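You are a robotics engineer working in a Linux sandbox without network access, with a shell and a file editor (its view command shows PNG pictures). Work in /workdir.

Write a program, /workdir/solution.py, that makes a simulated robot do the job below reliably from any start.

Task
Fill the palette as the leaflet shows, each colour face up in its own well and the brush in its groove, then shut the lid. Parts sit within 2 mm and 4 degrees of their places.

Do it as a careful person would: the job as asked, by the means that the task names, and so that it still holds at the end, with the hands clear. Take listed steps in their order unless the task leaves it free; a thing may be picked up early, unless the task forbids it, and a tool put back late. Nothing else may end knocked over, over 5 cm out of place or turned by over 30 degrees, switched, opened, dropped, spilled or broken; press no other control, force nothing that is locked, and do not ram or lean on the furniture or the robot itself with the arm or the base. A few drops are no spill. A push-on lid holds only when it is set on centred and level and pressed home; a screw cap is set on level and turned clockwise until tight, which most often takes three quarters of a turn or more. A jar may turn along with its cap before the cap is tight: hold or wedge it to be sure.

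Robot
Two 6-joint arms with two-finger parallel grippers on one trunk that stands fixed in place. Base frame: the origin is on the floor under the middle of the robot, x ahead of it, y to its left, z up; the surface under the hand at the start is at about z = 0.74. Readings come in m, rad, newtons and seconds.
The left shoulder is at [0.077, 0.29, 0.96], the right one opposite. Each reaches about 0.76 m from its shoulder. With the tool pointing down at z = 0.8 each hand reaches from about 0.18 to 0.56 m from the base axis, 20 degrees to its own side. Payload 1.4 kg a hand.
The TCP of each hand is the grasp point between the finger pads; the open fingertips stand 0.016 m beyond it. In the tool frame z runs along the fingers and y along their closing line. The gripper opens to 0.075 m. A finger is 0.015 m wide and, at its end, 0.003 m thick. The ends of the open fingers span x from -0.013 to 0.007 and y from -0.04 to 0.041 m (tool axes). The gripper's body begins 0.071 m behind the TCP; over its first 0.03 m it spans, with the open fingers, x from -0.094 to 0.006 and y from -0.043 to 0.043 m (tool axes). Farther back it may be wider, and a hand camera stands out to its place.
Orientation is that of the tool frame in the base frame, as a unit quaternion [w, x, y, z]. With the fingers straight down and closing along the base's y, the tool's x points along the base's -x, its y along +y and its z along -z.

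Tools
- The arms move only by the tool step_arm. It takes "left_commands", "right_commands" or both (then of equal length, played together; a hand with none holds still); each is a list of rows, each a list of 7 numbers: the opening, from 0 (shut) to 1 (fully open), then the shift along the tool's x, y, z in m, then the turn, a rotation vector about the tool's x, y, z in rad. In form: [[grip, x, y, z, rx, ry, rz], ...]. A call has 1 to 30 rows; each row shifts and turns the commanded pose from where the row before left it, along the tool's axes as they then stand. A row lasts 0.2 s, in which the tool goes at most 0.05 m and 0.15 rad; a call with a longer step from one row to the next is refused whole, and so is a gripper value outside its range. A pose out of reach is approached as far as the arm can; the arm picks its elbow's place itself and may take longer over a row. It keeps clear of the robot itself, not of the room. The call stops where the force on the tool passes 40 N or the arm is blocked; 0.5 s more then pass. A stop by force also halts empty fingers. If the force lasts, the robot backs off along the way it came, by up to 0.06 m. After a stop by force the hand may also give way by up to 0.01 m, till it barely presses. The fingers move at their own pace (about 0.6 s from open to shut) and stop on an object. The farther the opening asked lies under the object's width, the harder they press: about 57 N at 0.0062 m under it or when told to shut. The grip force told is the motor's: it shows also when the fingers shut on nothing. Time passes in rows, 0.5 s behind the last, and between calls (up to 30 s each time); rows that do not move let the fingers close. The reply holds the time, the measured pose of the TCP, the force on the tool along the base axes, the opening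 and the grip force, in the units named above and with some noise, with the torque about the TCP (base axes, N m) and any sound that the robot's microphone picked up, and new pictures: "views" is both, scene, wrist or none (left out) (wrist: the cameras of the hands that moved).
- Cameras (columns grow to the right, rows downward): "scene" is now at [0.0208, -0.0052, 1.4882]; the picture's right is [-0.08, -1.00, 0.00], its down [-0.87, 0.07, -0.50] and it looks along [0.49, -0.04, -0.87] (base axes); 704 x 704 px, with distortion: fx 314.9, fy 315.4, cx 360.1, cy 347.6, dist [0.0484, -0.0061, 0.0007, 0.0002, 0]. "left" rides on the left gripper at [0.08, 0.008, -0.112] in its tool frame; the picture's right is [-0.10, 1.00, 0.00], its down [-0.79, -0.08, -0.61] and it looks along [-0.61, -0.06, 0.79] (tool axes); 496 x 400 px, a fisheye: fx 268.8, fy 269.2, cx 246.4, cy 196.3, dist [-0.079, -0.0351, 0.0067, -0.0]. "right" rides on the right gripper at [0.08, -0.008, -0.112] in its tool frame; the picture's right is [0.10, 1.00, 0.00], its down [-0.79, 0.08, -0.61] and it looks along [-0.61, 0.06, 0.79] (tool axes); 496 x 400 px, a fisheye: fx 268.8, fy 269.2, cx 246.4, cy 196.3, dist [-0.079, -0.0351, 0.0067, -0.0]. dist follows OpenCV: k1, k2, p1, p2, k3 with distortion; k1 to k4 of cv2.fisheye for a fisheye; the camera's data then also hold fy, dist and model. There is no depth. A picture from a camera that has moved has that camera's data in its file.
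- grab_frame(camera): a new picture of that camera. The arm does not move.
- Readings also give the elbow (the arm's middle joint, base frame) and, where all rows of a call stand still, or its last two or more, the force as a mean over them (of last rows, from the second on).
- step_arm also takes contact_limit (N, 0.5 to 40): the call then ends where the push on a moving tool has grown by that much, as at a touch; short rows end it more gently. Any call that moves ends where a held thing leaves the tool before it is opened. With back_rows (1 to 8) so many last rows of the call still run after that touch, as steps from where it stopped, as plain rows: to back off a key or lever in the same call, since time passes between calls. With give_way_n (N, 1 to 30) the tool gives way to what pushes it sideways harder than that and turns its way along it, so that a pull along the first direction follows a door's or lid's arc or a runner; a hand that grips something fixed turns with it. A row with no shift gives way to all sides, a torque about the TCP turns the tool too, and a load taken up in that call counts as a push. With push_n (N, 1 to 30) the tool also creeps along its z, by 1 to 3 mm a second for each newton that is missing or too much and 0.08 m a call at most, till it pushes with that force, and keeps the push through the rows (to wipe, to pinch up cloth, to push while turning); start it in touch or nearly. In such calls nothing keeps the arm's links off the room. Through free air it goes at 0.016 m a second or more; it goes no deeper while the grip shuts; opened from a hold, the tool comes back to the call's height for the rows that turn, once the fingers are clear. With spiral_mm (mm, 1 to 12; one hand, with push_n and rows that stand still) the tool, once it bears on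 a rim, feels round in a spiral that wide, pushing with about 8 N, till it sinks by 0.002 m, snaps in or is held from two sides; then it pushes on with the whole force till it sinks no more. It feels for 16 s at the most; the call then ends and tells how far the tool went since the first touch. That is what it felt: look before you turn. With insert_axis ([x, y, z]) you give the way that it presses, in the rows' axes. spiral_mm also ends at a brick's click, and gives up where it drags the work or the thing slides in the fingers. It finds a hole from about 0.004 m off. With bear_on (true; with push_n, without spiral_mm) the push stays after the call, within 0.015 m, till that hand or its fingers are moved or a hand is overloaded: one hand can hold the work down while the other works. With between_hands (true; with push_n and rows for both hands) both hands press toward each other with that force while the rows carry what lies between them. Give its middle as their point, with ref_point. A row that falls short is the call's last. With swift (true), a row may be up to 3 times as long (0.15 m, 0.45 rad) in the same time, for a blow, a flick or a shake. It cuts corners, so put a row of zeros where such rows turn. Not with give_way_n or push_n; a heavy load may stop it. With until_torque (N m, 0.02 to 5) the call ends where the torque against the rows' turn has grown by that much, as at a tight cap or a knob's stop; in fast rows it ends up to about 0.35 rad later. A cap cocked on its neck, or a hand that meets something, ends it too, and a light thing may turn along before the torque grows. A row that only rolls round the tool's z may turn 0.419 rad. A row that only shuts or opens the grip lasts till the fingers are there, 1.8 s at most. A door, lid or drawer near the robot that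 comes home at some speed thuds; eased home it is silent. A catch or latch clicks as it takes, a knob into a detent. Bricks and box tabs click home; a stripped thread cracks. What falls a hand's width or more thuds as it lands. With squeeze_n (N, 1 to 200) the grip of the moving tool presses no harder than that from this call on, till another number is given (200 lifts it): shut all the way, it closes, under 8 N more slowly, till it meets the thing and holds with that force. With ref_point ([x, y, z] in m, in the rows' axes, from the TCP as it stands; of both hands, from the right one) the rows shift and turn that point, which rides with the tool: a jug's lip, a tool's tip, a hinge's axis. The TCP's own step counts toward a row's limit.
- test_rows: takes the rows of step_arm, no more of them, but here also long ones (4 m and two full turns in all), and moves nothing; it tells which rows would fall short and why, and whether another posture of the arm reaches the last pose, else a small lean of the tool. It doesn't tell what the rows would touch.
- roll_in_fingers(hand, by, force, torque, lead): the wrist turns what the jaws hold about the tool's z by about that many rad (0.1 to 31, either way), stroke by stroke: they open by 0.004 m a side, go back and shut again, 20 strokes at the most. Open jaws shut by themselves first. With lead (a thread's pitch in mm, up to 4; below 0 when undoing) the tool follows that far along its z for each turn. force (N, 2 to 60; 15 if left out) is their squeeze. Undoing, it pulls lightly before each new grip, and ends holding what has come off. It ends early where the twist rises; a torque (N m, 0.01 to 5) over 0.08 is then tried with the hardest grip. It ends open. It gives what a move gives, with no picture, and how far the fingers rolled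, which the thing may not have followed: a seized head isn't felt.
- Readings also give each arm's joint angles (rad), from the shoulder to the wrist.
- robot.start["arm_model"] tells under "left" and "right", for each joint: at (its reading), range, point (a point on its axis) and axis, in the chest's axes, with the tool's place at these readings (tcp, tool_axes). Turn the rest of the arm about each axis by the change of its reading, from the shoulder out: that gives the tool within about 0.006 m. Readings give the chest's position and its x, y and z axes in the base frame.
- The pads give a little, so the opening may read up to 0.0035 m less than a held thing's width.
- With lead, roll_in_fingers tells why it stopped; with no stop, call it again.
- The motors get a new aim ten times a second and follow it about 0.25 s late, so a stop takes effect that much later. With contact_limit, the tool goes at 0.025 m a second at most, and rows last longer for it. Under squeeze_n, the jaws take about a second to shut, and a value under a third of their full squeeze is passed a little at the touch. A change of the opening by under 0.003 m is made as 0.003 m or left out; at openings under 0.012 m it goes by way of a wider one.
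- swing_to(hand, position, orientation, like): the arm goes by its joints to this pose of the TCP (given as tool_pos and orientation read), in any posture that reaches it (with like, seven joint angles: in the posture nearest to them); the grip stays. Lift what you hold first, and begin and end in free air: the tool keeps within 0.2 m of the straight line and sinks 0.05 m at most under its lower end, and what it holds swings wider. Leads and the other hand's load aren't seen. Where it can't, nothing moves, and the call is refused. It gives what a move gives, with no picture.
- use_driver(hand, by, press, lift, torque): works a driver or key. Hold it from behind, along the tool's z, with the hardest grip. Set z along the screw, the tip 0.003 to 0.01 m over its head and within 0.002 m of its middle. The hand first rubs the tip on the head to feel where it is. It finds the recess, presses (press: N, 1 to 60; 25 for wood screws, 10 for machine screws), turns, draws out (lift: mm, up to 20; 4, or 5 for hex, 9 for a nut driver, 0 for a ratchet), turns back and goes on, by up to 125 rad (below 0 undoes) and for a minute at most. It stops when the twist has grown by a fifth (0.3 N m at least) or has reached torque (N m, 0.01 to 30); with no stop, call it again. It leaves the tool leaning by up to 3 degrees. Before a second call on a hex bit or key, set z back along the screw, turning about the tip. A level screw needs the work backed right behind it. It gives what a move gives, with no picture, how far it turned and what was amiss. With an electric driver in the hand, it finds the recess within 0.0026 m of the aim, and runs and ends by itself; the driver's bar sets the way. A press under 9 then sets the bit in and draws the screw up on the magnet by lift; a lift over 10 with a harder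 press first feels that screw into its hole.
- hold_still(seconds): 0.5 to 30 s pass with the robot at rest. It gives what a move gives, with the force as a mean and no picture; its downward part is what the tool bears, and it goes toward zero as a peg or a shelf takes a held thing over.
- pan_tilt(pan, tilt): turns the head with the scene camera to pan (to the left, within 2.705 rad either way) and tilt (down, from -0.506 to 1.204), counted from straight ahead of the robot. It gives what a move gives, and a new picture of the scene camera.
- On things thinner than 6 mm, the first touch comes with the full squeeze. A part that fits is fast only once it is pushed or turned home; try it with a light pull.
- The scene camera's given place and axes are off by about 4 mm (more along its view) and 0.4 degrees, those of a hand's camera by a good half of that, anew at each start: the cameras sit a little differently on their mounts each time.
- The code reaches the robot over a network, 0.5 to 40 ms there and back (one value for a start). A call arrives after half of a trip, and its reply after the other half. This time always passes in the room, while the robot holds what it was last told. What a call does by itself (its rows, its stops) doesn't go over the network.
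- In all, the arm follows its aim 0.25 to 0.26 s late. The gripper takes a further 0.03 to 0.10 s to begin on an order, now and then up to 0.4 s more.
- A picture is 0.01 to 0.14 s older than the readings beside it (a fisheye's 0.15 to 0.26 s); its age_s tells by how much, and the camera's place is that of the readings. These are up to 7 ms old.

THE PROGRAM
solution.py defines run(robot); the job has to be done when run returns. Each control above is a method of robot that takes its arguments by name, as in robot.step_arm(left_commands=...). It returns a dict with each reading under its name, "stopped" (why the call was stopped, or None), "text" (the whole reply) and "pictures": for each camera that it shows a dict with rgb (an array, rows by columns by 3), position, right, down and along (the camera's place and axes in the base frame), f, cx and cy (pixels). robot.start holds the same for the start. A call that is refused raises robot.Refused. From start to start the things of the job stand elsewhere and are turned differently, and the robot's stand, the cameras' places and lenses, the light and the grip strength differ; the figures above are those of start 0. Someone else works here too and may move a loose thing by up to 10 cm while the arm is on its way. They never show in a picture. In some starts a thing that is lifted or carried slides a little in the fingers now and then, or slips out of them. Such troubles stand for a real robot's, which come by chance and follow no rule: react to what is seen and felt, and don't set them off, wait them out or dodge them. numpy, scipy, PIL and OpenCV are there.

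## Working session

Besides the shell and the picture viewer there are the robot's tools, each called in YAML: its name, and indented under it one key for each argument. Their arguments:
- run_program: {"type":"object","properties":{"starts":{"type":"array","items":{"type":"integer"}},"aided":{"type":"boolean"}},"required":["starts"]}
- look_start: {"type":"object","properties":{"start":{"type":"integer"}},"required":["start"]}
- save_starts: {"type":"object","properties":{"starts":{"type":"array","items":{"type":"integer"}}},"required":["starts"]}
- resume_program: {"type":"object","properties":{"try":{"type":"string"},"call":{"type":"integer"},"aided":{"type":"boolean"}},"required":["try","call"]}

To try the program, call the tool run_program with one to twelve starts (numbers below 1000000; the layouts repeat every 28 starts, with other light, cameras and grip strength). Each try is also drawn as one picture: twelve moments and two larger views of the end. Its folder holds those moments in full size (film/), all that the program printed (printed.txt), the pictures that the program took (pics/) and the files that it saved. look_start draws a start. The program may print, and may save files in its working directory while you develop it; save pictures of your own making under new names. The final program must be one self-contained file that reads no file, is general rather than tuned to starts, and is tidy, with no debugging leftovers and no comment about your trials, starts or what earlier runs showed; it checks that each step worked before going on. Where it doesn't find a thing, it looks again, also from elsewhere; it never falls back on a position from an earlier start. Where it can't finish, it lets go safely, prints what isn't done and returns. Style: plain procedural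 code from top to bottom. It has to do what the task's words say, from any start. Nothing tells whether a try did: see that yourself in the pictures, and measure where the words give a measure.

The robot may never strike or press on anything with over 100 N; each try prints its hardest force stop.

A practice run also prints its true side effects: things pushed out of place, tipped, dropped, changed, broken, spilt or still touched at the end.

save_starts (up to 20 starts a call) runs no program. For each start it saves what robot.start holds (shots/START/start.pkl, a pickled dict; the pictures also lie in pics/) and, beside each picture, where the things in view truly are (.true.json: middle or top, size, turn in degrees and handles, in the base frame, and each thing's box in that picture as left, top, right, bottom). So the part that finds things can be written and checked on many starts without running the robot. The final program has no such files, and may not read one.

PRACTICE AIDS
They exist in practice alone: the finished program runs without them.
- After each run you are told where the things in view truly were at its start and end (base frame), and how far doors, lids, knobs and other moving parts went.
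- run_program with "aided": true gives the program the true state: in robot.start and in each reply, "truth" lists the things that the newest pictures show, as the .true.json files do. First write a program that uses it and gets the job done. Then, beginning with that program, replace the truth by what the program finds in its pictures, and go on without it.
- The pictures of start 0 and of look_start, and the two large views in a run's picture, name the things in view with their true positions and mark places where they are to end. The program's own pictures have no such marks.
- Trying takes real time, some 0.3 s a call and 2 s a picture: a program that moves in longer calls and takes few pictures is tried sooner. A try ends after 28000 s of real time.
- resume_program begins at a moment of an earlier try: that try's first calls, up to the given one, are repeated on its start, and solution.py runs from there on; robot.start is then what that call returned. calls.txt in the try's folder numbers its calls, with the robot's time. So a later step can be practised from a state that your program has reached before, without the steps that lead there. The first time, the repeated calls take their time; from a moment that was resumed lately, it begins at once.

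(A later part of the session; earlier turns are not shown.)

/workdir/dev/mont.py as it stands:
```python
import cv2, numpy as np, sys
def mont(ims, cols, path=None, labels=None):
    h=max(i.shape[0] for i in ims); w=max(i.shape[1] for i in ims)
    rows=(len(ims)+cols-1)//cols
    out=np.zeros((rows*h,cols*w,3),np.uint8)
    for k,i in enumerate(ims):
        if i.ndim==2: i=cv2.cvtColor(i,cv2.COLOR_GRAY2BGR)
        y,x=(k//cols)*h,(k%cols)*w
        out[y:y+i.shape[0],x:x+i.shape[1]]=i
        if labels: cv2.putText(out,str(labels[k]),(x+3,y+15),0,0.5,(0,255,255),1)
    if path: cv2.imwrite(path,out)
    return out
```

```bash
cd /workdir; ls runs/019_start25; cat runs/019_start25/dev.txt | cut -c1-230 | tail -120
```

```text
calls.txt
dev.txt
film
film.png
log.pkl
pics
printed.txt
solution.py
#84 spot brown 0.96
#84 skew [3.22 1.36 -1.27 | 1.6 0.4 -0.0] aim [ 0.5   0.16  0.79  1.4  -0.    0.  ]
#86 touch [0.34 -0.65 0.16 | -0.1 -0.2 -0.0] F 3.2 cmd [ 0.5  1.1 -7.8]
#87 round [-0.2 -1.1 -0.4] [5, 2]
#88 shut 0.0302 [0.39 -0.10 -1.05 | 0.0 1.3 -0.2] range -1.0
#88 set down at [0.31  0.012] [ 0.31  0.01  0.75  0.    0.02 -0.  ]
#90 head brown 0.85 [0.304 0.001]
#90 == brown right turn 0.0 lean 20  [1.5 0.  0.9]
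#91 spot brown 0.91
#91 skew [5.28 4.57 -3.47 | -1.5 -0.1 -0.0] aim [ 0.3   0.    0.79 -0.7   0.35  0.  ]
#93 touch [-3.74 0.77 2.64 | -0.6 -0.1 0.0] F 5.3 cmd [-1.4 -2.9 -8.7]
#94 round [0.1 0.6 0.1] [5, 8]
#95 shut 0.0305 [-0.14 0.13 -0.96 | 0.4 0.5 0.3] range 1.6
#96 case skew [-4.12 2.52 -2.28 | -2.3 1.2 -0.8] 0.80 aim [ 0.54 -0.06  0.79  0.26  0.32  0.18] cost 0.9
#98 hover (0, 0.17) [-1.09 2.84 4.16 | 10.2 0.5 0.3] tip 6.1 range 3.2 share 0.74 room 42 F 1.2 [8, 3, 3]
#98       (-0.5 3.1 1.6|-1 -1 -1) (-0.6 1.0 -0.9|-1 -2 2) (1.2 -1.9 1.7|-3 -2 -0) (1.1 -2.3 1.3|-3 -5 -1) (1.3 -3.4 2.2|-3 -6 -3) P(1.2 -3.4 1.8|-3 -6 -5) L(1.2 -3.7 -0.5|-3 -6 -5) (1.2 -3.7 -0.5|-3 -6 -5)
#99 down [1.03 -2.09 -0.08 | 0.7 0.3 0.4] tip 4.5 range 3.4 share 0.72 room 35 F 0.7 TRUTH [ 3. -1.  4.] tilt 1
#100 case skew [-4.07 2.63 -1.21 | -1.9 1.2 -1.3] 0.78 aim [ 0.55 -0.06  0.79  0.26  0.34  0.18] cost 0.9
#102 hover (0, 0.17) [-0.99 2.60 5.05 | 10.5 -0.8 -0.0] tip 6.9 range 4.3 share 0.73 room 46 F 0.5 [1, 3, 6]
#102       (0.2 3.1 1.4|-3 -0 -2) (-0.6 1.2 -0.6|-2 -1 -1) (0.4 -0.4 0.6|-3 -3 -1) (0.2 -2.7 -0.1|-3 -4 -1) (0.8 -3.5 -0.0|-3 -6 -1) P(0.6 -3.3 -1.0|-3 -6 -6) L(0.8 -3.2 -3.5|-3 -6 -6) (0.8 -3.2 -3.5|-3 -6 -6)
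#103 down [0.50 -0.40 -3.48 | 0.2 0.4 0.3] tip 1.0 range 3.9 share 0.65 room 36 F 1.1 TRUTH [ 1. -0.  1.] tilt 0
#104 seated? brown 1.00 [0.71 2.11 -1.37 | -0.1 -0.0 0.0] pinned [0.56 0.8 ] TRUTH [ 1. -0. -1.] tilt 0
#105 head blue 0.93 [ 0.492 -0.238]
#105 == blue right turn 0.0 lean 20  [1.7 0.  1. ]
#106 spot blue 0.94
#106 skew [-3.47 2.22 -6.50 | -2.9 -0.7 0.0] aim [ 0.49 -0.24  0.79 -1.4   0.35 -0.  ]
#108 touch [-3.94 0.25 3.24 | 0.3 -0.0 -0.0] F 3.7 cmd [ -2.4  -1.7 -10.2]
#109 round [-0.1  0.4  1. ] [5, 10]
#110 round [ 0. -0.  0.] [10, 5]
#111 shut 0.0302 [0.27 0.01 -0.39 | 0.2 0.3 0.1] range 5.3
#112 case skew [-5.83 1.14 -1.79 | -2.0 1.1 -1.0] 0.73 aim [ 0.53 -0.02  0.79  0.27  0.32  0.19] cost 0.9
#114 hover (0, 0.17) [-0.27 3.09 6.61 | 10.1 -0.4 0.1] tip 8.0 range 3.2 share 0.69 room 42 F 0.3 [5, 4, 1]
#114       (-0.5 2.1 0.7|-2 2 -0) (0.3 1.3 1.7|-2 -0 -1) (0.4 -0.8 0.5|-2 -1 -1) (0.0 -1.8 -1.2|-2 -3 1) (0.6 -2.6 0.3|-3 -5 -0) P(0.3 -2.5 -1.5|-2 -5 -4) L(0.1 -1.9 -3.8|-2 -6 -5) (0.1 -1.9 -3.8|-2 -6 -5)
#115 down [-0.31 -0.49 -3.56 | 0.2 0.9 0.7] tip 0.6 range 3.1 share 0.69 room 32 F 0.9 TRUTH [ 0. -0. -1.] tilt 1
#116 seated? blue 1.00 [0.45 0.46 0.18 | -0.0 -0.4 0.0] pinned [0.47 0.62] TRUTH [ 0. -0. -1.] tilt 0
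#117 head teal 0.91 [0.5   0.296]
#117 == teal left turn 0.0 lean 20  [1.4 0.  0.8]
#118 spot teal 0.94
#118 skew [2.90 0.99 -5.77 | -0.7 2.2 0.0] aim [ 0.5   0.3   0.79 -0.    0.35  0.  ]
#120 touch [-1.40 0.50 1.77 | 0.3 -0.1 0.0] F 2.6 cmd [-1.2  0.9 -7.2]
#121 round [-1.2  0.9 -0. ] [5, 6]
#122 shut 0.0305 [0.98 0.04 0.52 | 0.5 -0.7 -0.0] range 2.8
#123 case skew [-8.86 4.97 -4.30 | -1.5 1.9 -0.2] 0.61 aim [ 0.51  0.02  0.79 -0.74  0.3   0.15] cost 0.8
#125 hover (0, 0.17) [-0.56 2.16 4.61 | 9.9 -1.3 0.0] tip 5.5 range 5.0 share 0.60 room 50 F -0.2 [6, 4, 3]
#125       (0.5 2.9 0.3|-0 1 -2) (0.6 0.8 0.9|-0 0 -2) (1.5 -1.5 1.4|-1 -1 -3) (0.4 -2.0 0.3|0 -3 -2) (0.4 -2.5 0.5|0 -6 -3) P(0.2 -2.5 0.1|0 -6 -5) L(0.7 -2.1 -2.4|0 -6 -6) (0.7 -2.1 -2.4|0 -6 -6)
#126 case share 0.59
#126 case share 0.59
#127 case skew [-8.78 5.47 -3.97 | -1.3 2.0 -0.1] 0.69 aim [ 0.51  0.02  0.78 -0.75  0.3   0.16] cost 0.8
#130 hover (0, 0.17) [-0.04 3.83 5.87 | 9.7 0.1 -0.1] tip 6.9 range 3.6 share 0.60 room 48 F 0.7 [5, 2, 1]
#130       (-0.0 3.2 -0.4|-1 0 -1) (0.2 1.1 -0.5|-1 -1 -0) (-0.8 -1.6 -0.0|-0 -1 -0) (-0.8 -2.6 -0.0|-0 -3 -0) (0.2 -4.4 1.3|-1 -4 -2) P(0.5 -4.2 -0.1|-1 -4 -5) L(0.4 -4.3 -2.9|-1 -4 -5) (0.4 -4.3 -2.9|-1 -4 -5)
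#131 case share 0.57
#131 case share 0.57
#132 case skew [-8.49 5.46 -4.11 | -1.5 2.0 -0.0] 0.61 aim [ 0.51  0.02  0.78 -0.75  0.31  0.16] cost 0.8
#134 hover (0, 0.17) [-0.71 3.06 5.42 | 9.7 -0.3 -0.1] tip 6.4 range 2.5 share 0.62 room 49 F 0.2 [6, 5, 3]
#134       (0.1 3.0 -0.0|-1 -0 -3) (0.6 1.4 -0.5|-1 -2 -2) (0.1 -1.3 -0.3|-1 -2 -1) (0.3 -1.2 -0.9|-1 -5 -1) (0.6 -2.0 -0.0|-1 -7 -1) P(1.0 -2.0 -0.9|-1 -7 -6) L(0.8 -4.4 -2.7|-1 -4 -7) (0.8 -4.4 -2.7|-1 -4 -7)
#135 case share 0.53
#135 case share 0.54
#135 set down at [ 0.306 -0.084] [ 0.31 -0.08  0.74  0.    0.36 -0.01]
#137 head teal 0.98 [ 0.291 -0.092]
#137 == teal left turn 0.0 lean 20  [1.4 0.  0.8]
#138 spot teal 0.92
#138 skew [-9.19 10.41 -6.34 | -1.7 1.9 -0.0] aim [ 0.29 -0.09  0.79 -1.22  0.35  0.  ]
#140 touch [-2.25 0.44 1.55 | -0.2 0.0 0.0] F 8.1 cmd [-0.5 -0.3 -6.7]
#141 round [0.7 0.3 3.2] [4, 10]
#142 round [ 0.1  0.3 -0.7] [10, 8]
#143 shut 0.0305 [-0.46 -0.10 3.25 | -0.0 -0.0 0.3] range 2.3
#144 case skew [-9.46 7.15 -4.45 | -1.0 2.1 0.4] 0.66 aim [ 0.51  0.02  0.78 -0.75  0.3   0.17] cost 0.8
#145 case share 0.59
#145 case share 0.60
#146 case skew [-8.45 4.55 -4.33 | -1.5 2.0 -0.0] 0.62 aim [ 0.51  0.02  0.78 -0.75  0.31  0.16] cost 0.8
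#147 case share 0.58
#147 case share 0.57
#148 case skew [-8.92 6.29 -4.01 | -1.2 2.0 0.2] 0.62 aim [ 0.51  0.02  0.78 -0.75  0.33  0.12] cost 0.8
#150 case share 0.59
#150 spot case 0.66
#150 case share 0.60
#150 set down at [0.322 0.008] [ 0.32  0.01  0.74 -0.01  0.35  0.  ]
#152 head teal 0.61 [ 0.316 -0.002]
#152 == teal left turn 0.0 lean 20  [1.6 0.  0.8]
#153 spot teal 0.45
#153 skew [0.67 13.16 -8.80 | -0.1 2.5 0.0] aim [ 0.32 -0.    0.79 -0.52  0.35  0.  ]
#155 touch [-2.47 -0.26 2.20 | -0.1 0.3 -0.0] F 9.8 cmd [ 0.2 -0.7 -6.8]
#156 round [0.6 0.1 1.7] [5, 10]
#157 round [-0.3  0.5  0.3] [10, 2]
#158 shut 0.0302 [0.32 0.04 3.00 | 0.1 -0.2 -0.1] range 3.0
#159 case skew [-9.88 7.05 -4.09 | -1.0 2.1 0.4] 0.69 aim [ 0.51  0.02  0.78 -0.92  0.3   0.17] cost 0.8
#161 hover (0, 0.17) [-0.55 2.49 6.37 | 8.6 -0.1 -0.0] tip 5.1 range 2.5 share 0.64 room 49 F 0.5 [2, 2, 2]
#161       (-0.3 3.8 0.5|2 -2 7) (-0.1 1.1 -0.1|1 -2 8) (0.3 -1.0 -0.1|1 -3 9) (0.3 -1.2 -1.3|1 -6 10) (0.4 -1.5 -0.2|1 -8 9) P(1.3 -1.4 -1.8|1 -8 2) L(2.9 -1.6 -0.1|-1 -8 -3) (3.0 -3.1 -0.6|-1 -6 -5)
#162 case share 0.54
#162 case share 0.53
#163 case skew [-7.93 5.15 -4.07 | -1.1 2.0 0.1] 0.64 aim [ 0.51  0.02  0.78 -0.75  0.29  0.18] cost 0.8
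#165 case share 0.58
#165 case share 0.58
#166 case skew [-8.83 4.61 -3.99 | -1.3 2.1 0.2] 0.62 aim [ 0.51  0.02  0.78 -0.75  0.3   0.16] cost 0.8
#167 case share 0.59
#167 case share 0.58
#167 set down at [ 0.314 -0.084] [ 0.31 -0.08  0.74  0.02  0.36 -0.04]
#169 head teal 0.97 [ 0.305 -0.094]
#169 == teal left turn 0.0 lean 20  [1.5 0.  0.8]
#170 spot teal 0.96
#170 skew [-13.01 0.50 -5.50 | -2.4 0.3 0.0] aim [ 0.3  -0.09  0.79 -1.92  0.35  0.  ]
#172 touch [-0.80 0.34 0.43 | -0.3 0.0 -0.0] F 7.4 cmd [-0.1  0.  -6.6]
#173 round [-1.3 -1.  -0.1] [4, 9]
#174 shut 0.0305 [0.35 -0.19 1.12 | 0.1 0.2 0.6] range 2.6
#175 case skew [-9.52 7.15 -4.01 | -1.0 2.0 0.3] 0.63 aim [ 0.51  0.02  0.78 -0.76  0.3   0.17] cost 0.8
#177 case share 0.55
#177 case share 0.55
#178 case skew [-8.35 4.51 -4.45 | -1.4 2.0 0.0] 0.61 aim [ 0.51  0.02  0.78 -0.76  0.31  0.16] cost 0.8
#179 case share 0.59
#179 case share 0.59
#180 case skew [-9.15 6.89 -4.43 | -1.7 1.8 0.1] 0.64 aim [ 0.51  0.02  0.78 -0.75  0.33  0.13] cost 0.8
#182 case share 0.58
#182 case share 0.58
#182 set down at [0.31  0.004] [ 0.31  0.    0.74 -0.01  0.35 -0.  ]
#184 head teal 0.63 [ 0.305 -0.007]
#184 == teal right turn 0.0 lean 20  [1.7 0.  0.8]
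#185 spot teal 0.31
#186 head teal 0.63 [ 0.305 -0.007]
#186 == teal right turn 0.0 lean 20  [2.  0.1 0.8]
#187 spot teal 0.31
```

```bash
cd /workdir && python dev/show.py 019_start25 "[123,126,135,177]" 2
```

```text
(no output)
```

View /workdir/view/a.png

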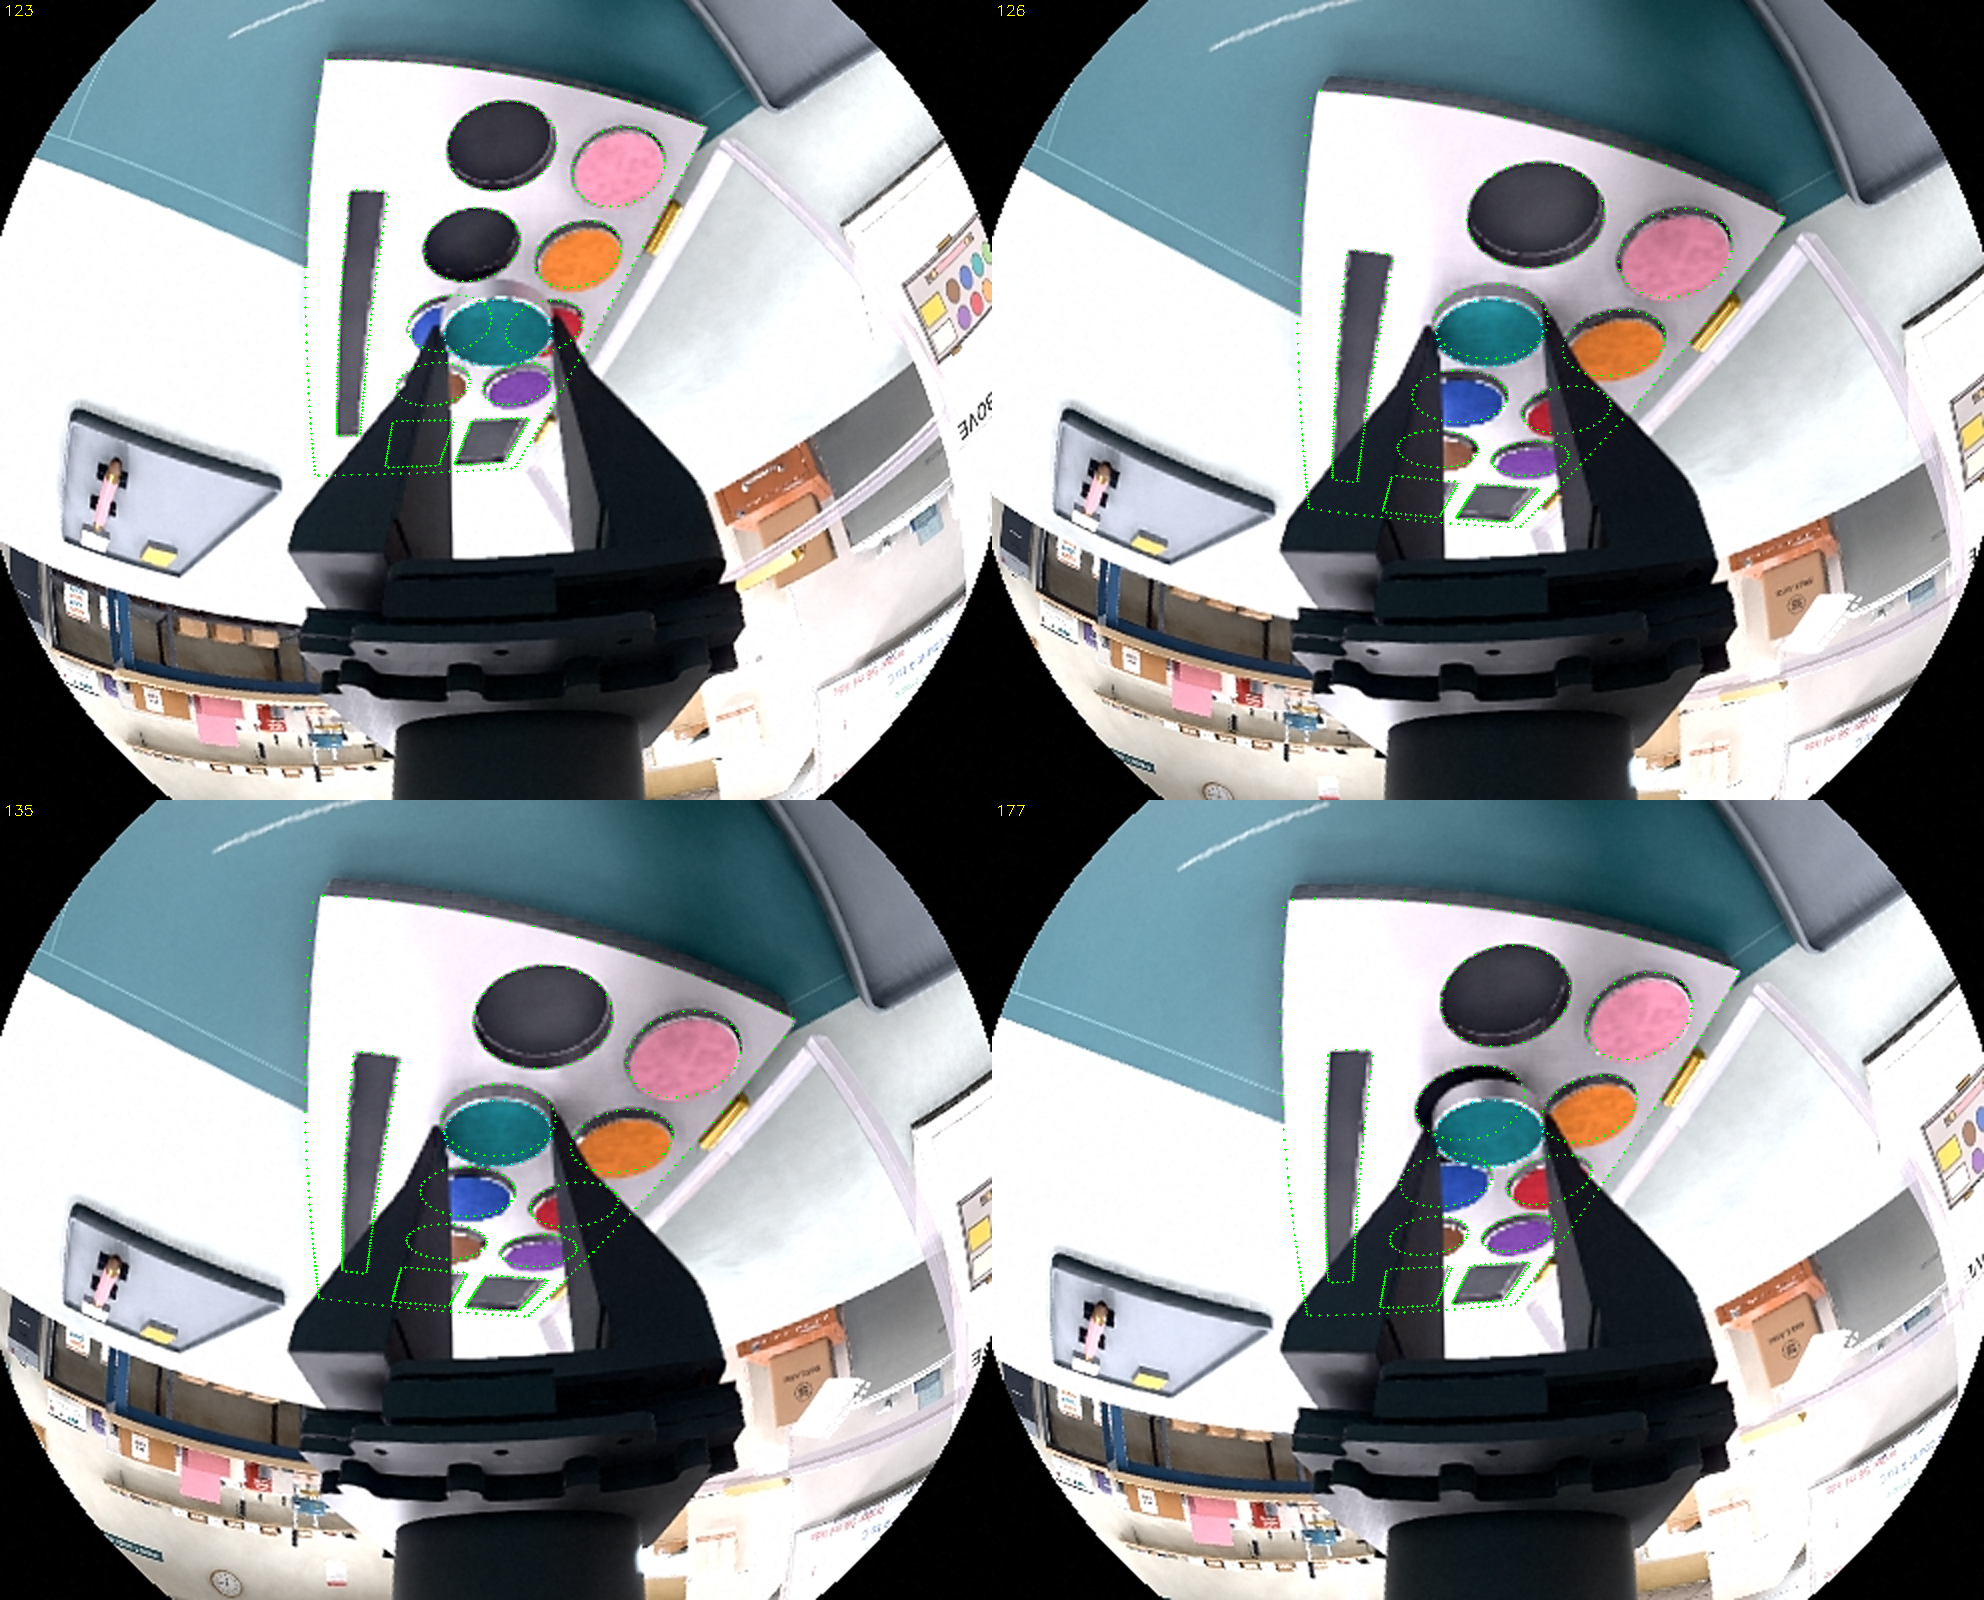

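```bash
cd /workdir && for s in 29 44 51; do echo "--- $s"; grep -E "==|down |seated|BAD|NO |LOW|SLIP|!|share 0.[0-9]*$|infeas|set down|pressed|lid|no plan" runs/019_start$s/dev.txt | sed 's/range [-0-9.]* //; s/room [0-9]* //; s/pinned.*TRUTH/T/' | cut -c1-130; done
```

```text
--- 29
#8 == purple left turn 0.0 lean 30  [4.9 0.  3. ]
#17 down [0.68 -0.15 0.74 | 0.7 -4.0 -0.6] tip 2.5 share 0.88 F 3.3 TRUTH [0. 3. 3.] tilt 7
#21 down [-2.28 -0.75 -1.08 | 0.5 0.7 0.3] tip 0.7 share 0.87 F 1.2 TRUTH [ 1. -1.  1.] tilt 2
#22 seated? purple 1.00 [0.95 3.24 -2.23 | 0.2 -0.2 0.0] T [ 1. -1. -1.] tilt 0
#23 == red left turn 0.0 lean 30  [4.4 0.  2.8]
#32 down [-0.62 -0.32 -2.69 | -0.2 -2.3 0.2] tip 0.8 share 0.81 F 4.1 TRUTH [ 1. -0.  0.] tilt 3
#33 seated? red 1.00 [0.58 4.39 -1.90 | -0.4 -0.0 -0.0] T [ 1. -0. -1.] tilt 0
#34 == orange right turn 0.0 lean 30  [4.5 0.  2.8]
#43 down [0.70 -0.68 -3.47 | -0.1 -0.4 0.1] tip -0.1 share 0.71 F 0.9 TRUTH [-0. -0.  0.] tilt 1
#44 seated? o[0.40 1.96 -0.53 | -0.0 -0.4 0.0] T [-0. -0. -1.] tilt 0
#45 == pink left turn 0.0 lean 5  [3.1 0.  2.8]
#54 down [-4.62 -3.87 -1.49 | -0.4 1.3 0.6] tip 3.0 share 0.68 F 2.3 TRUTH [-7.  2.  4.] tilt 0
#58 down [-1.15 -2.47 -1.23 | -2.1 -0.5 0.4] tip 3.2 share 0.74 F 0.9 TRUTH [-2. -2.  4.] tilt 2
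#59 seated? pink 1.00 [-1.37 -0.67 3.33 | -2.7 11.7 -0.0] T [-1. -2.  2.] tilt 12
#60 == pink left turn 0.0 lean 5  [9.  5.9 2.9]
#61 seated? pink 1.00 [-1.18 -0.82 2.39 | -3.1 10.8 0.0] T [-1. -2.  2.] tilt 12
#69 down [-4.30 4.02 -0.38 | -0.3 1.5 -0.3] tip 0.4 share 0.71 F 3.2 TRUTH [-1.  5.  4.] tilt 2
#73 down [-3.43 -3.19 -1.48 | -1.1 1.8 0.4] tip -0.3 share 0.69 F 1.2 TRUTH [-6. -0.  4.] tilt 2
#77 down [-3.86 -2.73 -1.56 | -0.3 0.6 0.4] tip -0.4 share 0.66 F 1.5 TRUTH [-6.  1.  4.] tilt 1
#77 set down at [0.31  0.016] [ 0.31  0.02  0.74 -0.01  0.05  0.16]
#79 == pink left turn 0.0 lean 5  [3.2 0.  2.9]
#88 down [-0.23 -0.87 -2.60 | -2.0 -0.1 0.2] tip 0.5 share 0.62 F 2.1 TRUTH [0. 1. 0.] tilt 2
#89 seated? pink 1.00 [0.05 -1.65 -3.10 | -0.0 -0.2 0.0] T [ 0. -1. -1.] tilt 0
#90 == brown left turn 0.0 lean 20  [1.4 0.  0. ]
#99 down [0.46 -0.32 -2.70 | 0.0 0.9 0.7] tip 0.6 share 0.72 F 1.7 TRUTH [ 1. -1.  1.] tilt 1
#100 seated? brown 1.00 [5.36 0.04 -4.60 | -0.9 -0.1 0.0] T [-0. -1. -1.] tilt 0
#101 == blue right turn 0.0 lean 0  [0.1 0.  0.1]
#103 LOW SHARE blue 0.00
#104 == blue right turn 0.0 lean 0  [0.3 0.1 0.1]
#113 down [0.16 -0.18 -5.95 | 2.8 2.0 0.7] tip -0.5 share 0.63 F 1.8 TRUTH [ 1.  0. -1.] tilt 2
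#114 seated? blue 1.00 [0.95 0.40 1.15 | 2.0 0.7 -0.0] T [ 0. -1. -1.] tilt 0
#115 == teal left turn 0.0 lean 0  [0.1 0.  0.1]
#126 down [-7.08 2.68 -0.63 | -1.1 2.7 0.1] tip 3.6 share 0.67 F 2.8 TRUTH [-7.  5.  5.] tilt 5
#130 down [0.20 -0.05 -4.85 | -1.2 0.1 -0.2] tip -0.6 share 0.64 F 2.2 TRUTH [0. 0. 0.] tilt 2
#131 seated? teal 1.00 [0.89 -0.47 -2.72 | 0.2 0.0 0.0] T [ 0.  0. -1.] tilt 0
#132 == green left turn 0.0 lean 0  [0.1 0.  0. ]
#141 down [-0.65 0.07 -3.05 | -1.1 -0.2 -0.6] tip 1.5 share 0.66 F 2.4 TRUTH [0. 0. 0.] tilt 1
#142 seated? green 1.00 [0.82 -0.26 -2.00 | -0.2 1.6 0.0] T [ 0.  0. -1.] tilt 0
#143 == yellow right turn 0.0 lean 0  [0.1 0.1 0. ]
#153 down [-2.19 -9.50 -1.48 | -0.5 -0.2 0.4] tip 3.0 share 0.80 F 2.2 TRUTH [4. 8. 4.] tilt 1
#157 down [0.51 -0.64 -5.14 | -0.0 -0.2 0.0] tip -0.6 share 0.85 F 3.5 TRUTH [-0. -1.  0.] tilt 0
#158 seated? yellow 1.00 [-0.81 0.44 -1.85 | -0.1 1.1 -0.1] T [-0. -2. -1.] tilt 0
#159 == cream right turn 0.0 lean 0  [4.1 0.2 3.3]
#165 case share 0.49
#167 case share 0.51
#169 case share 0.52
#171 case share 0.51
#172 set down at [0.302 0.024] [ 0.3   0.02  0.74 -0.03 -0.01 -0.03]
#174 == cream right turn 0.0 lean 0  [4.6 0.6 3.3]
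#180 case share 0.54
#182 case share 0.57
#184 case share 0.54
#186 case share 0.58
#187 set down at [0.302 0.024] [ 0.3   0.02  0.74 -0.02 -0.03 -0.03]
#189 == cream right turn 0.0 lean 5  [6.4 0.9 3.3]
#195 LOW SHARE cream 0.65
#195 case share 0.56
#197 case share 0.59
#199 LOW SHARE cream 0.69
#199 case share 0.54
#201 set down at [0.302 0.024] [ 0.3   0.02  0.75 -0.02 -0.1  -0.03]
#203 == cream right turn 1.6 lean 25  [6.8 1.4 3.4]
#210 LOW SHARE cream 0.63
#211 LOW SHARE cream 0.56
#212 LOW SHARE cream 0.65
#213 down [0.50 -0.61 -3.81 | 0.5 0.4 0.2] tip 0.7 share 0.75 F -0.5 TRUTH [ 0. -1.  1.] tilt 2
#214 seated? cream 0.99 [0.21 -1.41 0.70 | 1.9 -1.3 -0.9] T [ 0. -1. -1.] tilt 0
#215 == brush right turn 0.0 lean 0  [2.9 2.8 0. ]
#224 down [0.55 1.12 -3.94 | -0.3 0.0 0.2] tip -0.1 share 0.83 F 2.3 TRUTH [ 1. -2.  4.] tilt 17
#225 seated? brush 0.81 [2.21 -0.64 6.94 | -0.0 -9.5 0.4] T [ 1. -1.  0.] tilt 9
#226 == brush left turn 0.0 lean 5  [1.1 1.1 0. ]
#227 seated? brush 0.99 [-1.32 -0.06 5.80 | -0.0 8.2 -0.2] T [ 1. -1.  0.] tilt 9
#232 == brush right turn 0.0 lean 0  [2.6 2.1 0. ]
#233 seated? brush 0.96 [-2.34 -1.47 -4.78 | -0.0 -1.4 0.3] T [ 0. -2.  0.] tilt 9
#234 lid left -0.085 [ 0.62  0.09  0.84 -0.38  0.61  0.  ]
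#234    ! 1315.1 left None ['heard: click']
#234 pressed [-4.7  5.1 20.3] heard: click
--- 44
#8 == purple left turn 0.0 lean 5  [4.5 0.4 4.1]
#18 down [7.40 2.72 0.79 | -0.8 0.8 -0.7] tip 4.3 share 0.91 F 1.8 TRUTH [ 4. -8.  5.] tilt 3
#23 down [3.88 3.23 0.48 | 1.6 0.2 -0.3] tip 4.2 share 0.90 F 2.1 TRUTH [ 4. -5.  4.] tilt 2
#27 down [1.01 -0.45 -3.23 | -1.0 0.0 -0.4] tip 0.8 share 0.90 F 1.9 TRUTH [-0. -2.  1.] tilt 2
#28 seated? purple 0.95 [-0.61 -1.46 -1.87 | -1.0 0.4 -0.0] T [-0. -2. -1.] tilt 0
#29 == red left turn 0.0 lean 5  [3.8 0.  3.8]
#38 down [5.96 1.82 -0.46 | 0.1 -0.3 -0.9] tip 2.1 share 0.83 F 1.9 TRUTH [ 3. -6.  4.] tilt 2
#43 down [1.38 0.49 -1.58 | 1.4 0.5 -0.3] tip 1.1 share 0.81 F 2.5 TRUTH [ 1. -2.  3.] tilt 1
#44 seated? red 1.00 [-0.63 -0.97 -1.71 | -0.2 -1.3 -0.0] T [ 0. -1. -1.] tilt 0
#45 == orange right turn 0.0 lean 5  [4.7 0.  3.8]
#55 down [0.46 -0.41 -2.94 | 0.3 -0.0 -0.0] tip 0.9 share 0.79 F 1.8 TRUTH [ 1. -3.  1.] tilt 1
#56 seated? o[0.52 0.20 0.17 | -0.4 -0.3 -0.0] T [ 1. -2. -1.] tilt 0
#57 == pink left turn 0.0 lean 5  [3.2 0.1 3.1]
#66 down [1.20 -1.51 -6.18 | 1.1 0.4 -0.1] tip -1.4 share 0.66 F 1.5 TRUTH [-1. -2. -1.] tilt 2
#67 seated? pink 1.00 [-0.38 -1.15 -0.93 | 0.2 -0.1 -0.0] T [-1. -1. -1.] tilt 0
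#68 == brown left turn 0.0 lean 5  [1.6 1.3 0.2]
#78 down [0.18 -0.76 -2.28 | 0.4 -0.3 0.2] tip 0.8 share 0.71 F 1.7 TRUTH [-1. -2.  3.] tilt 1
#79 seated? brown 1.00 [0.16 -0.48 -0.63 | -0.8 1.8 0.0] T [-0. -1. -1.] tilt 0
#80 == blue right turn 0.0 lean 10  [0.6 0.  0.1]
#90 down [-0.57 0.51 -4.13 | -1.2 0.8 -0.1] tip -0.1 share 0.69 F 0.4 TRUTH [ 0. -0.  0.] tilt 1
#91 seated? blue 1.00 [-0.50 0.44 0.64 | -1.1 1.4 -0.0] T [ 0. -0. -1.] tilt 0
#92 == teal left turn 0.0 lean 5  [0.1 0.  0.1]
#103 down [-0.36 -0.09 -4.13 | -0.8 -0.4 0.5] tip -0.0 share 0.72 F 2.3 TRUTH [-0. -1.  1.] tilt 1
#104 seated? teal 1.00 [-0.26 -0.14 -1.41 | -1.1 -0.6 0.0] T [-0. -1. -1.] tilt 0
#105 == green left turn 0.0 lean 5  [0.1 0.  0.1]
#114 down [0.19 -0.45 -3.31 | 1.4 2.6 0.1] tip 0.0 share 0.69 F 1.9 TRUTH [-1. -1.  2.] tilt 5
#115 seated? green 1.00 [0.18 -0.21 -1.60 | -0.3 -0.9 -0.0] T [ 0. -1. -1.] tilt 0
#116 == yellow right turn 1.6 lean 0 stop [5.1 0.1 0.5]
#121 set down at [ 0.302 -0.12 ] [ 0.3  -0.12  0.74 -0.02 -0.02 -0.02]
#123 == yellow left turn 0.0 lean 10  [1.8 1.1 0.5]
#133 down [-0.27 -0.30 -4.13 | 0.9 1.5 0.8] tip 0.9 share 0.68 F 0.6 TRUTH [-1. -1.  0.] tilt 1
#134 seated? yellow 1.00 [1.03 -0.47 -1.57 | -0.1 -0.3 0.3] T [-1. -1. -1.] tilt 0
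#135 == cream right turn 1.6 lean 0 stop [12.5  0.9  4.1]
#140 set down at [ 0.302 -0.12 ] [ 0.3  -0.12  0.74 -0.01 -0.01 -0.02]
#142 == cream left turn 0.0 lean 5  [6.2 1.3 4.1]
#152 case share 0.57
#152 case share 0.58
#156 case share 0.57
#156 case share 0.57
#160 case share 0.59
#160 case share 0.59
#160 set down at [0.294 0.208] [0.29 0.21 0.74 1.05 0.11 0.02]
#162 == cream left turn 0.0 lean 5  [7.1 2.9 4.1]
#174 case share 0.56
#174 case share 0.55
#179 down [-0.72 -1.02 -3.84 | -0.3 -1.6 -0.4] tip -1.3 share 0.61 F 1.5 TRUTH [-1. -1.  1.] tilt 3
#180 seated? cream 1.00 [0.23 -0.08 -1.61 | -1.0 -1.0 0.3] T [-1. -1. -1.] tilt 0
#181 == brush right turn 0.0 lean 5  [3.3 3.  0. ]
#190 down [-0.26 -1.10 2.51 | -0.6 0.7 0.4] tip 2.7 share 0.77 F 2.5 TRUTH [-2. -1.  2.] tilt 14
#195 down [2.54 -0.14 -1.39 | -0.5 1.1 0.2] tip 2.5 share 0.73 F 2.8 TRUTH [ 1. -1.  2.] tilt 14
#196 seated? brush 0.96 [-1.06 -0.37 5.84 | -0.0 -1.3 0.2] T [ 1. -1.  2.] tilt 15
#197 lid left 0 [ 0.4   0.21  0.85 -0.33  0.35  0.  ]
#197    ! 1130.8 left None ['heard: click']
#197 pressed [-1.7  1.9 10.7] heard: click
--- 51
#8 == purple left turn 0.0 lean 5 stop [7.3 0.1 3.1]
#13 set down at [ 0.31 -0.08] [ 0.31 -0.08  0.74  0.01 -0.08 -0.  ]
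#15 == purple right turn 0.0 lean 5  [4.3 0.  3.1]
#24 down [-0.84 -0.44 -3.24 | -2.3 -0.1 -0.6] tip -0.4 share 0.83 F 1.1 TRUTH [-0. -1.  1.] tilt 1
#25 seated? purple 1.00 [-0.45 -0.15 -0.13 | -0.5 -0.3 0.0] T [-0. -1. -1.] tilt 0
#26 == red left turn 0.0 lean 5  [4.7 0.  3.1]
#35 down [1.45 0.34 -3.95 | -0.8 0.5 0.1] tip -0.1 share 0.79 F 1.6 TRUTH [ 0. -1.  1.] tilt 2
#36 seated? red 1.00 [-0.07 -2.03 -2.82 | 1.0 0.1 0.0] T [ 0. -1. -1.] tilt 0
#37 == orange right turn 0.0 lean 5  [4.5 0.  2.6]
#46 down [-0.34 -0.51 -4.70 | 0.4 -1.0 -0.4] tip -0.0 share 0.73 F 0.2 TRUTH [-0. -1. -1.] tilt 2
#47 seated? o[0.13 -0.24 -0.35 | 0.2 0.5 -0.0] T [-0. -1. -1.] tilt 0
#48 == pink left turn 0.0 lean 5  [3.1 0.  2.6]
#57 case share 0.58
#61 down [0.92 -0.66 -4.86 | 0.3 3.5 -0.8] tip -0.1 share 0.60 F 3.0 TRUTH [ 0. -1. -1.] tilt 2
#62 seated? pink 1.00 [-0.13 -0.86 -2.05 | 0.8 -0.0 0.0] T [-1. -0. -1.] tilt 0
#63 == brown left turn 0.0 lean 0 stop [7.9 3.2 0. ]
#65 == brown left turn 0.0 lean 0 stop [2.9 0.  0. ]
#70 set down at [ 0.314 -0.08 ] [ 0.31 -0.08  0.74  0.   -0.01  0.  ]
#72 == brown right turn 0.0 lean 0  [0.1 0.  0. ]
#82 down [-10.30 -3.23 -0.03 | 0.3 -0.8 -0.1] tip 4.1 share 0.77 F 1.8 TRUTH [10.  2.  4.] tilt 1
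#86 down [-0.15 -0.30 -4.18 | -0.6 0.0 0.6] tip -0.2 share 0.76 F 3.7 TRUTH [-0.  0.  0.] tilt 1
#87 seated? brown 1.00 [-1.47 -0.25 -3.60 | 0.2 -0.4 -0.0] T [ 1. -0. -1.] tilt 0
#88 == blue right turn 0.0 lean 0  [1. 1. 0.]
#97 down [-0.24 -0.67 -2.90 | 2.8 2.0 -0.4] tip 0.1 share 0.72 F 1.8 TRUTH [ 0. -0.  1.] tilt 4
#98 seated? blue 1.00 [1.38 0.29 1.76 | 1.6 0.9 0.0] T [ 0. -0. -1.] tilt 0
#99 == teal left turn 0.0 lean 5  [0.2 0.  0. ]
#108 down [0.28 0.71 -3.77 | -0.8 1.6 -0.5] tip -1.7 share 0.71 F 2.6 TRUTH [-1. -0.  2.] tilt 2
#109 seated? teal 1.00 [-0.78 0.24 -0.06 | -1.0 0.5 0.0] T [-1. -0. -1.] tilt 0
#110 == green left turn 0.0 lean 0  [0.1 0.  0. ]
#120 down [-0.12 -0.60 -4.20 | -0.7 1.1 -1.0] tip -0.0 share 0.75 F 1.1 TRUTH [-1. -1.  0.] tilt 1
#121 seated? green 1.00 [-0.02 -0.15 -0.13 | -2.9 1.2 -0.0] T [-1. -1. -1.] tilt 0
#122 == yellow right turn 0.0 lean 0  [0.3 0.  0.1]
#130 case share 0.59
#130 case share 0.58
#132 case share 0.56
#132 case share 0.56
#135 case share 0.59
#135 case share 0.58
#135 set down at [ 0.31  -0.088] [ 0.31 -0.09  0.74  0.01  0.02  0.01]
#137 == yellow right turn 0.0 lean 0  [0.5 0.4 0. ]
#145 case share 0.58
#145 case share 0.58
#147 case share 0.60
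#147 case share 0.59
#149 case share 0.58
#149 case share 0.58
#149 set down at [0.298 0.132] [ 0.3   0.13  0.74 -0.34 -0.01  0.01]
#151 == yellow right turn 0.0 lean 0  [0.6 0.6 0. ]
#158 case share 0.59
#158 case share 0.60
#160 case share 0.58
#160 case share 0.57
#162 case share 0.58
#162 case share 0.58
#162 set down at [ 0.314 -0.088] [ 0.31 -0.09  0.75  0.01  0.02  0.03]
#164 == yellow right turn 0.0 lean 5  [1.8 0.2 0. ]
#172 case share 0.60
#172 case share 0.60
#175 case share 0.60
#175 case share 0.60
#178 case share 0.59
#178 case share 0.59
#178 set down at [0.302 0.132] [ 0.3   0.13  0.74 -0.52 -0.08 -0.  ]
#180 == yellow right turn 0.0 lean 0  [1.4 1.1 0. ]
#187 case share 0.59
#187 case share 0.59
#189 case share 0.58
#189 case share 0.58
#192 case share 0.56
#192 case share 0.54
#192 set down at [ 0.314 -0.088] [ 0.31 -0.09  0.75  0.01  0.01  0.01]
#194 == yellow right turn 1.6 lean 15  [2.5 0.6 0. ]
#203 down [0.08 -0.33 -3.49 | -0.3 0.2 -0.1] tip -0.0 share 0.79 F 1.2 TRUTH [ 0. -1.  0.] tilt 0
#204 seated? yellow 1.00 [0.53 -0.83 1.22 | -0.6 -0.4 -0.1] T [ 0. -1. -1.] tilt 0
#205 == cream right turn 1.6 lean 25  [4.9 0.1 3.1]
#212 LOW SHARE cream 0.54
#213 LOW SHARE cream 0.63
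#214 LOW SHARE cream 0.57
#215 LOW SHARE cream 0.64
#216 LOW SHARE cream 0.37
#217 LOW SHARE cream 0.49
#217 set down at [0.302 0.132] [ 0.3   0.13  0.74 -0.01  0.52 -0.01]
#219 == cream right turn 1.6 lean 25  [6.5 0.7 3.1]
#226 LOW SHARE cream 0.46
#226 set down at [0.29  0.012] [0.29 0.01 0.74 0.01 0.44 0.  ]
#228 == cream right turn 0.0 lean 0  [6.6 0.7 3.1]
#234 LOW SHARE cream 0.68
#237 down [0.51 0.59 -6.58 | 0.5 -0.6 -0.0] tip -1.7 share 0.73 F 2.0 TRUTH [-0. -1.  0.] tilt 2
#238 seated? cream 1.00 [0.92 -0.17 0.74 | -0.0 0.2 -0.9] T [-0. -1. -1.] tilt 0
#239 == brush right turn 0.0 lean 0  [2.7 2.7 0. ]
#247 down [0.65 -0.51 -3.68 | -0.1 -0.5 -0.2] tip 0.5 share 0.78 F 1.7 TRUTH [1. 0. 3.] tilt 16
#248 seated? brush 0.98 [-0.47 -0.15 -1.11 | 0.0 -3.9 0.2] T [ 0. -1.  0.] tilt 15
#249 == brush right turn 0.0 lean 5  [0.7 0.7 0. ]
#250 seated? brush 0.93 [2.55 -0.03 -2.99 | -0.0 4.1 -0.1] T [ 0. -1.  0.] tilt 15
#253 BAD GRIP 0.0
#254 == brush right turn 0.0 lean 0  [1.2 1.2 0. ]
#255 seated? brush 0.96 [-0.26 -0.76 -2.96 | -0.0 -3.3 -0.1] T [ 1. -2.  0.] tilt 40
#264 down [0.63 -0.19 -6.56 | -0.0 1.6 0.2] tip 2.5 share 0.80 F 2.1 TRUTH [1. 0. 0.] tilt 37
#265 seated? brush 1.00 [-0.90 -1.77 -2.36 | -0.0 -3.2 -0.0] T [ 1. -2.  0.] tilt 59
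#266 == brush right turn 0.0 lean 5  [2.2 2.1 0. ]
#267 seated? brush 0.98 [3.44 -0.72 -5.47 | 0.0 4.8 0.2] T [ 1. -2.  0.] tilt 59
#274 down [-0.62 0.28 -5.47 | -0.7 2.9 -0.6] tip 3.2 share 0.75 F 1.2 TRUTH [-2. -1.  2.] tilt 54
#274    ! 1456.7 right stopped in row 1 (right hand): the force on the tool passed its limit at 40 N (the readings are from after 
#275 seated? brush 0.98 [1.09 -1.16 -2.70 | 0.0 4.8 0.6] T [-2. -2.  0.] tilt 63
#276 == brush right turn 0.0 lean 15  [2.4 2.  0. ]
#277 seated? brush 0.95 [-2.74 -0.59 -1.21 | -0.0 -2.3 0.0] T [-2. -2.  0.] tilt 63
#285 down [1.65 -0.99 -6.84 | 0.1 -0.9 0.0] tip 0.5 share 0.82 F 1.6 TRUTH [1. 0. 2.] tilt 72
#286 seated? brush 0.99 [-0.81 -0.38 -3.13 | -0.0 -1.4 0.5] T [ 1. -2.  0.] tilt 94
#287 lid left -0.085 [ 0.55  0.12  0.85 -0.39  0.35  0.  ]
#287    ! 1557.9 left None ['heard: click']
#287 pressed [-5.6  4.3 16.6] heard: click
```

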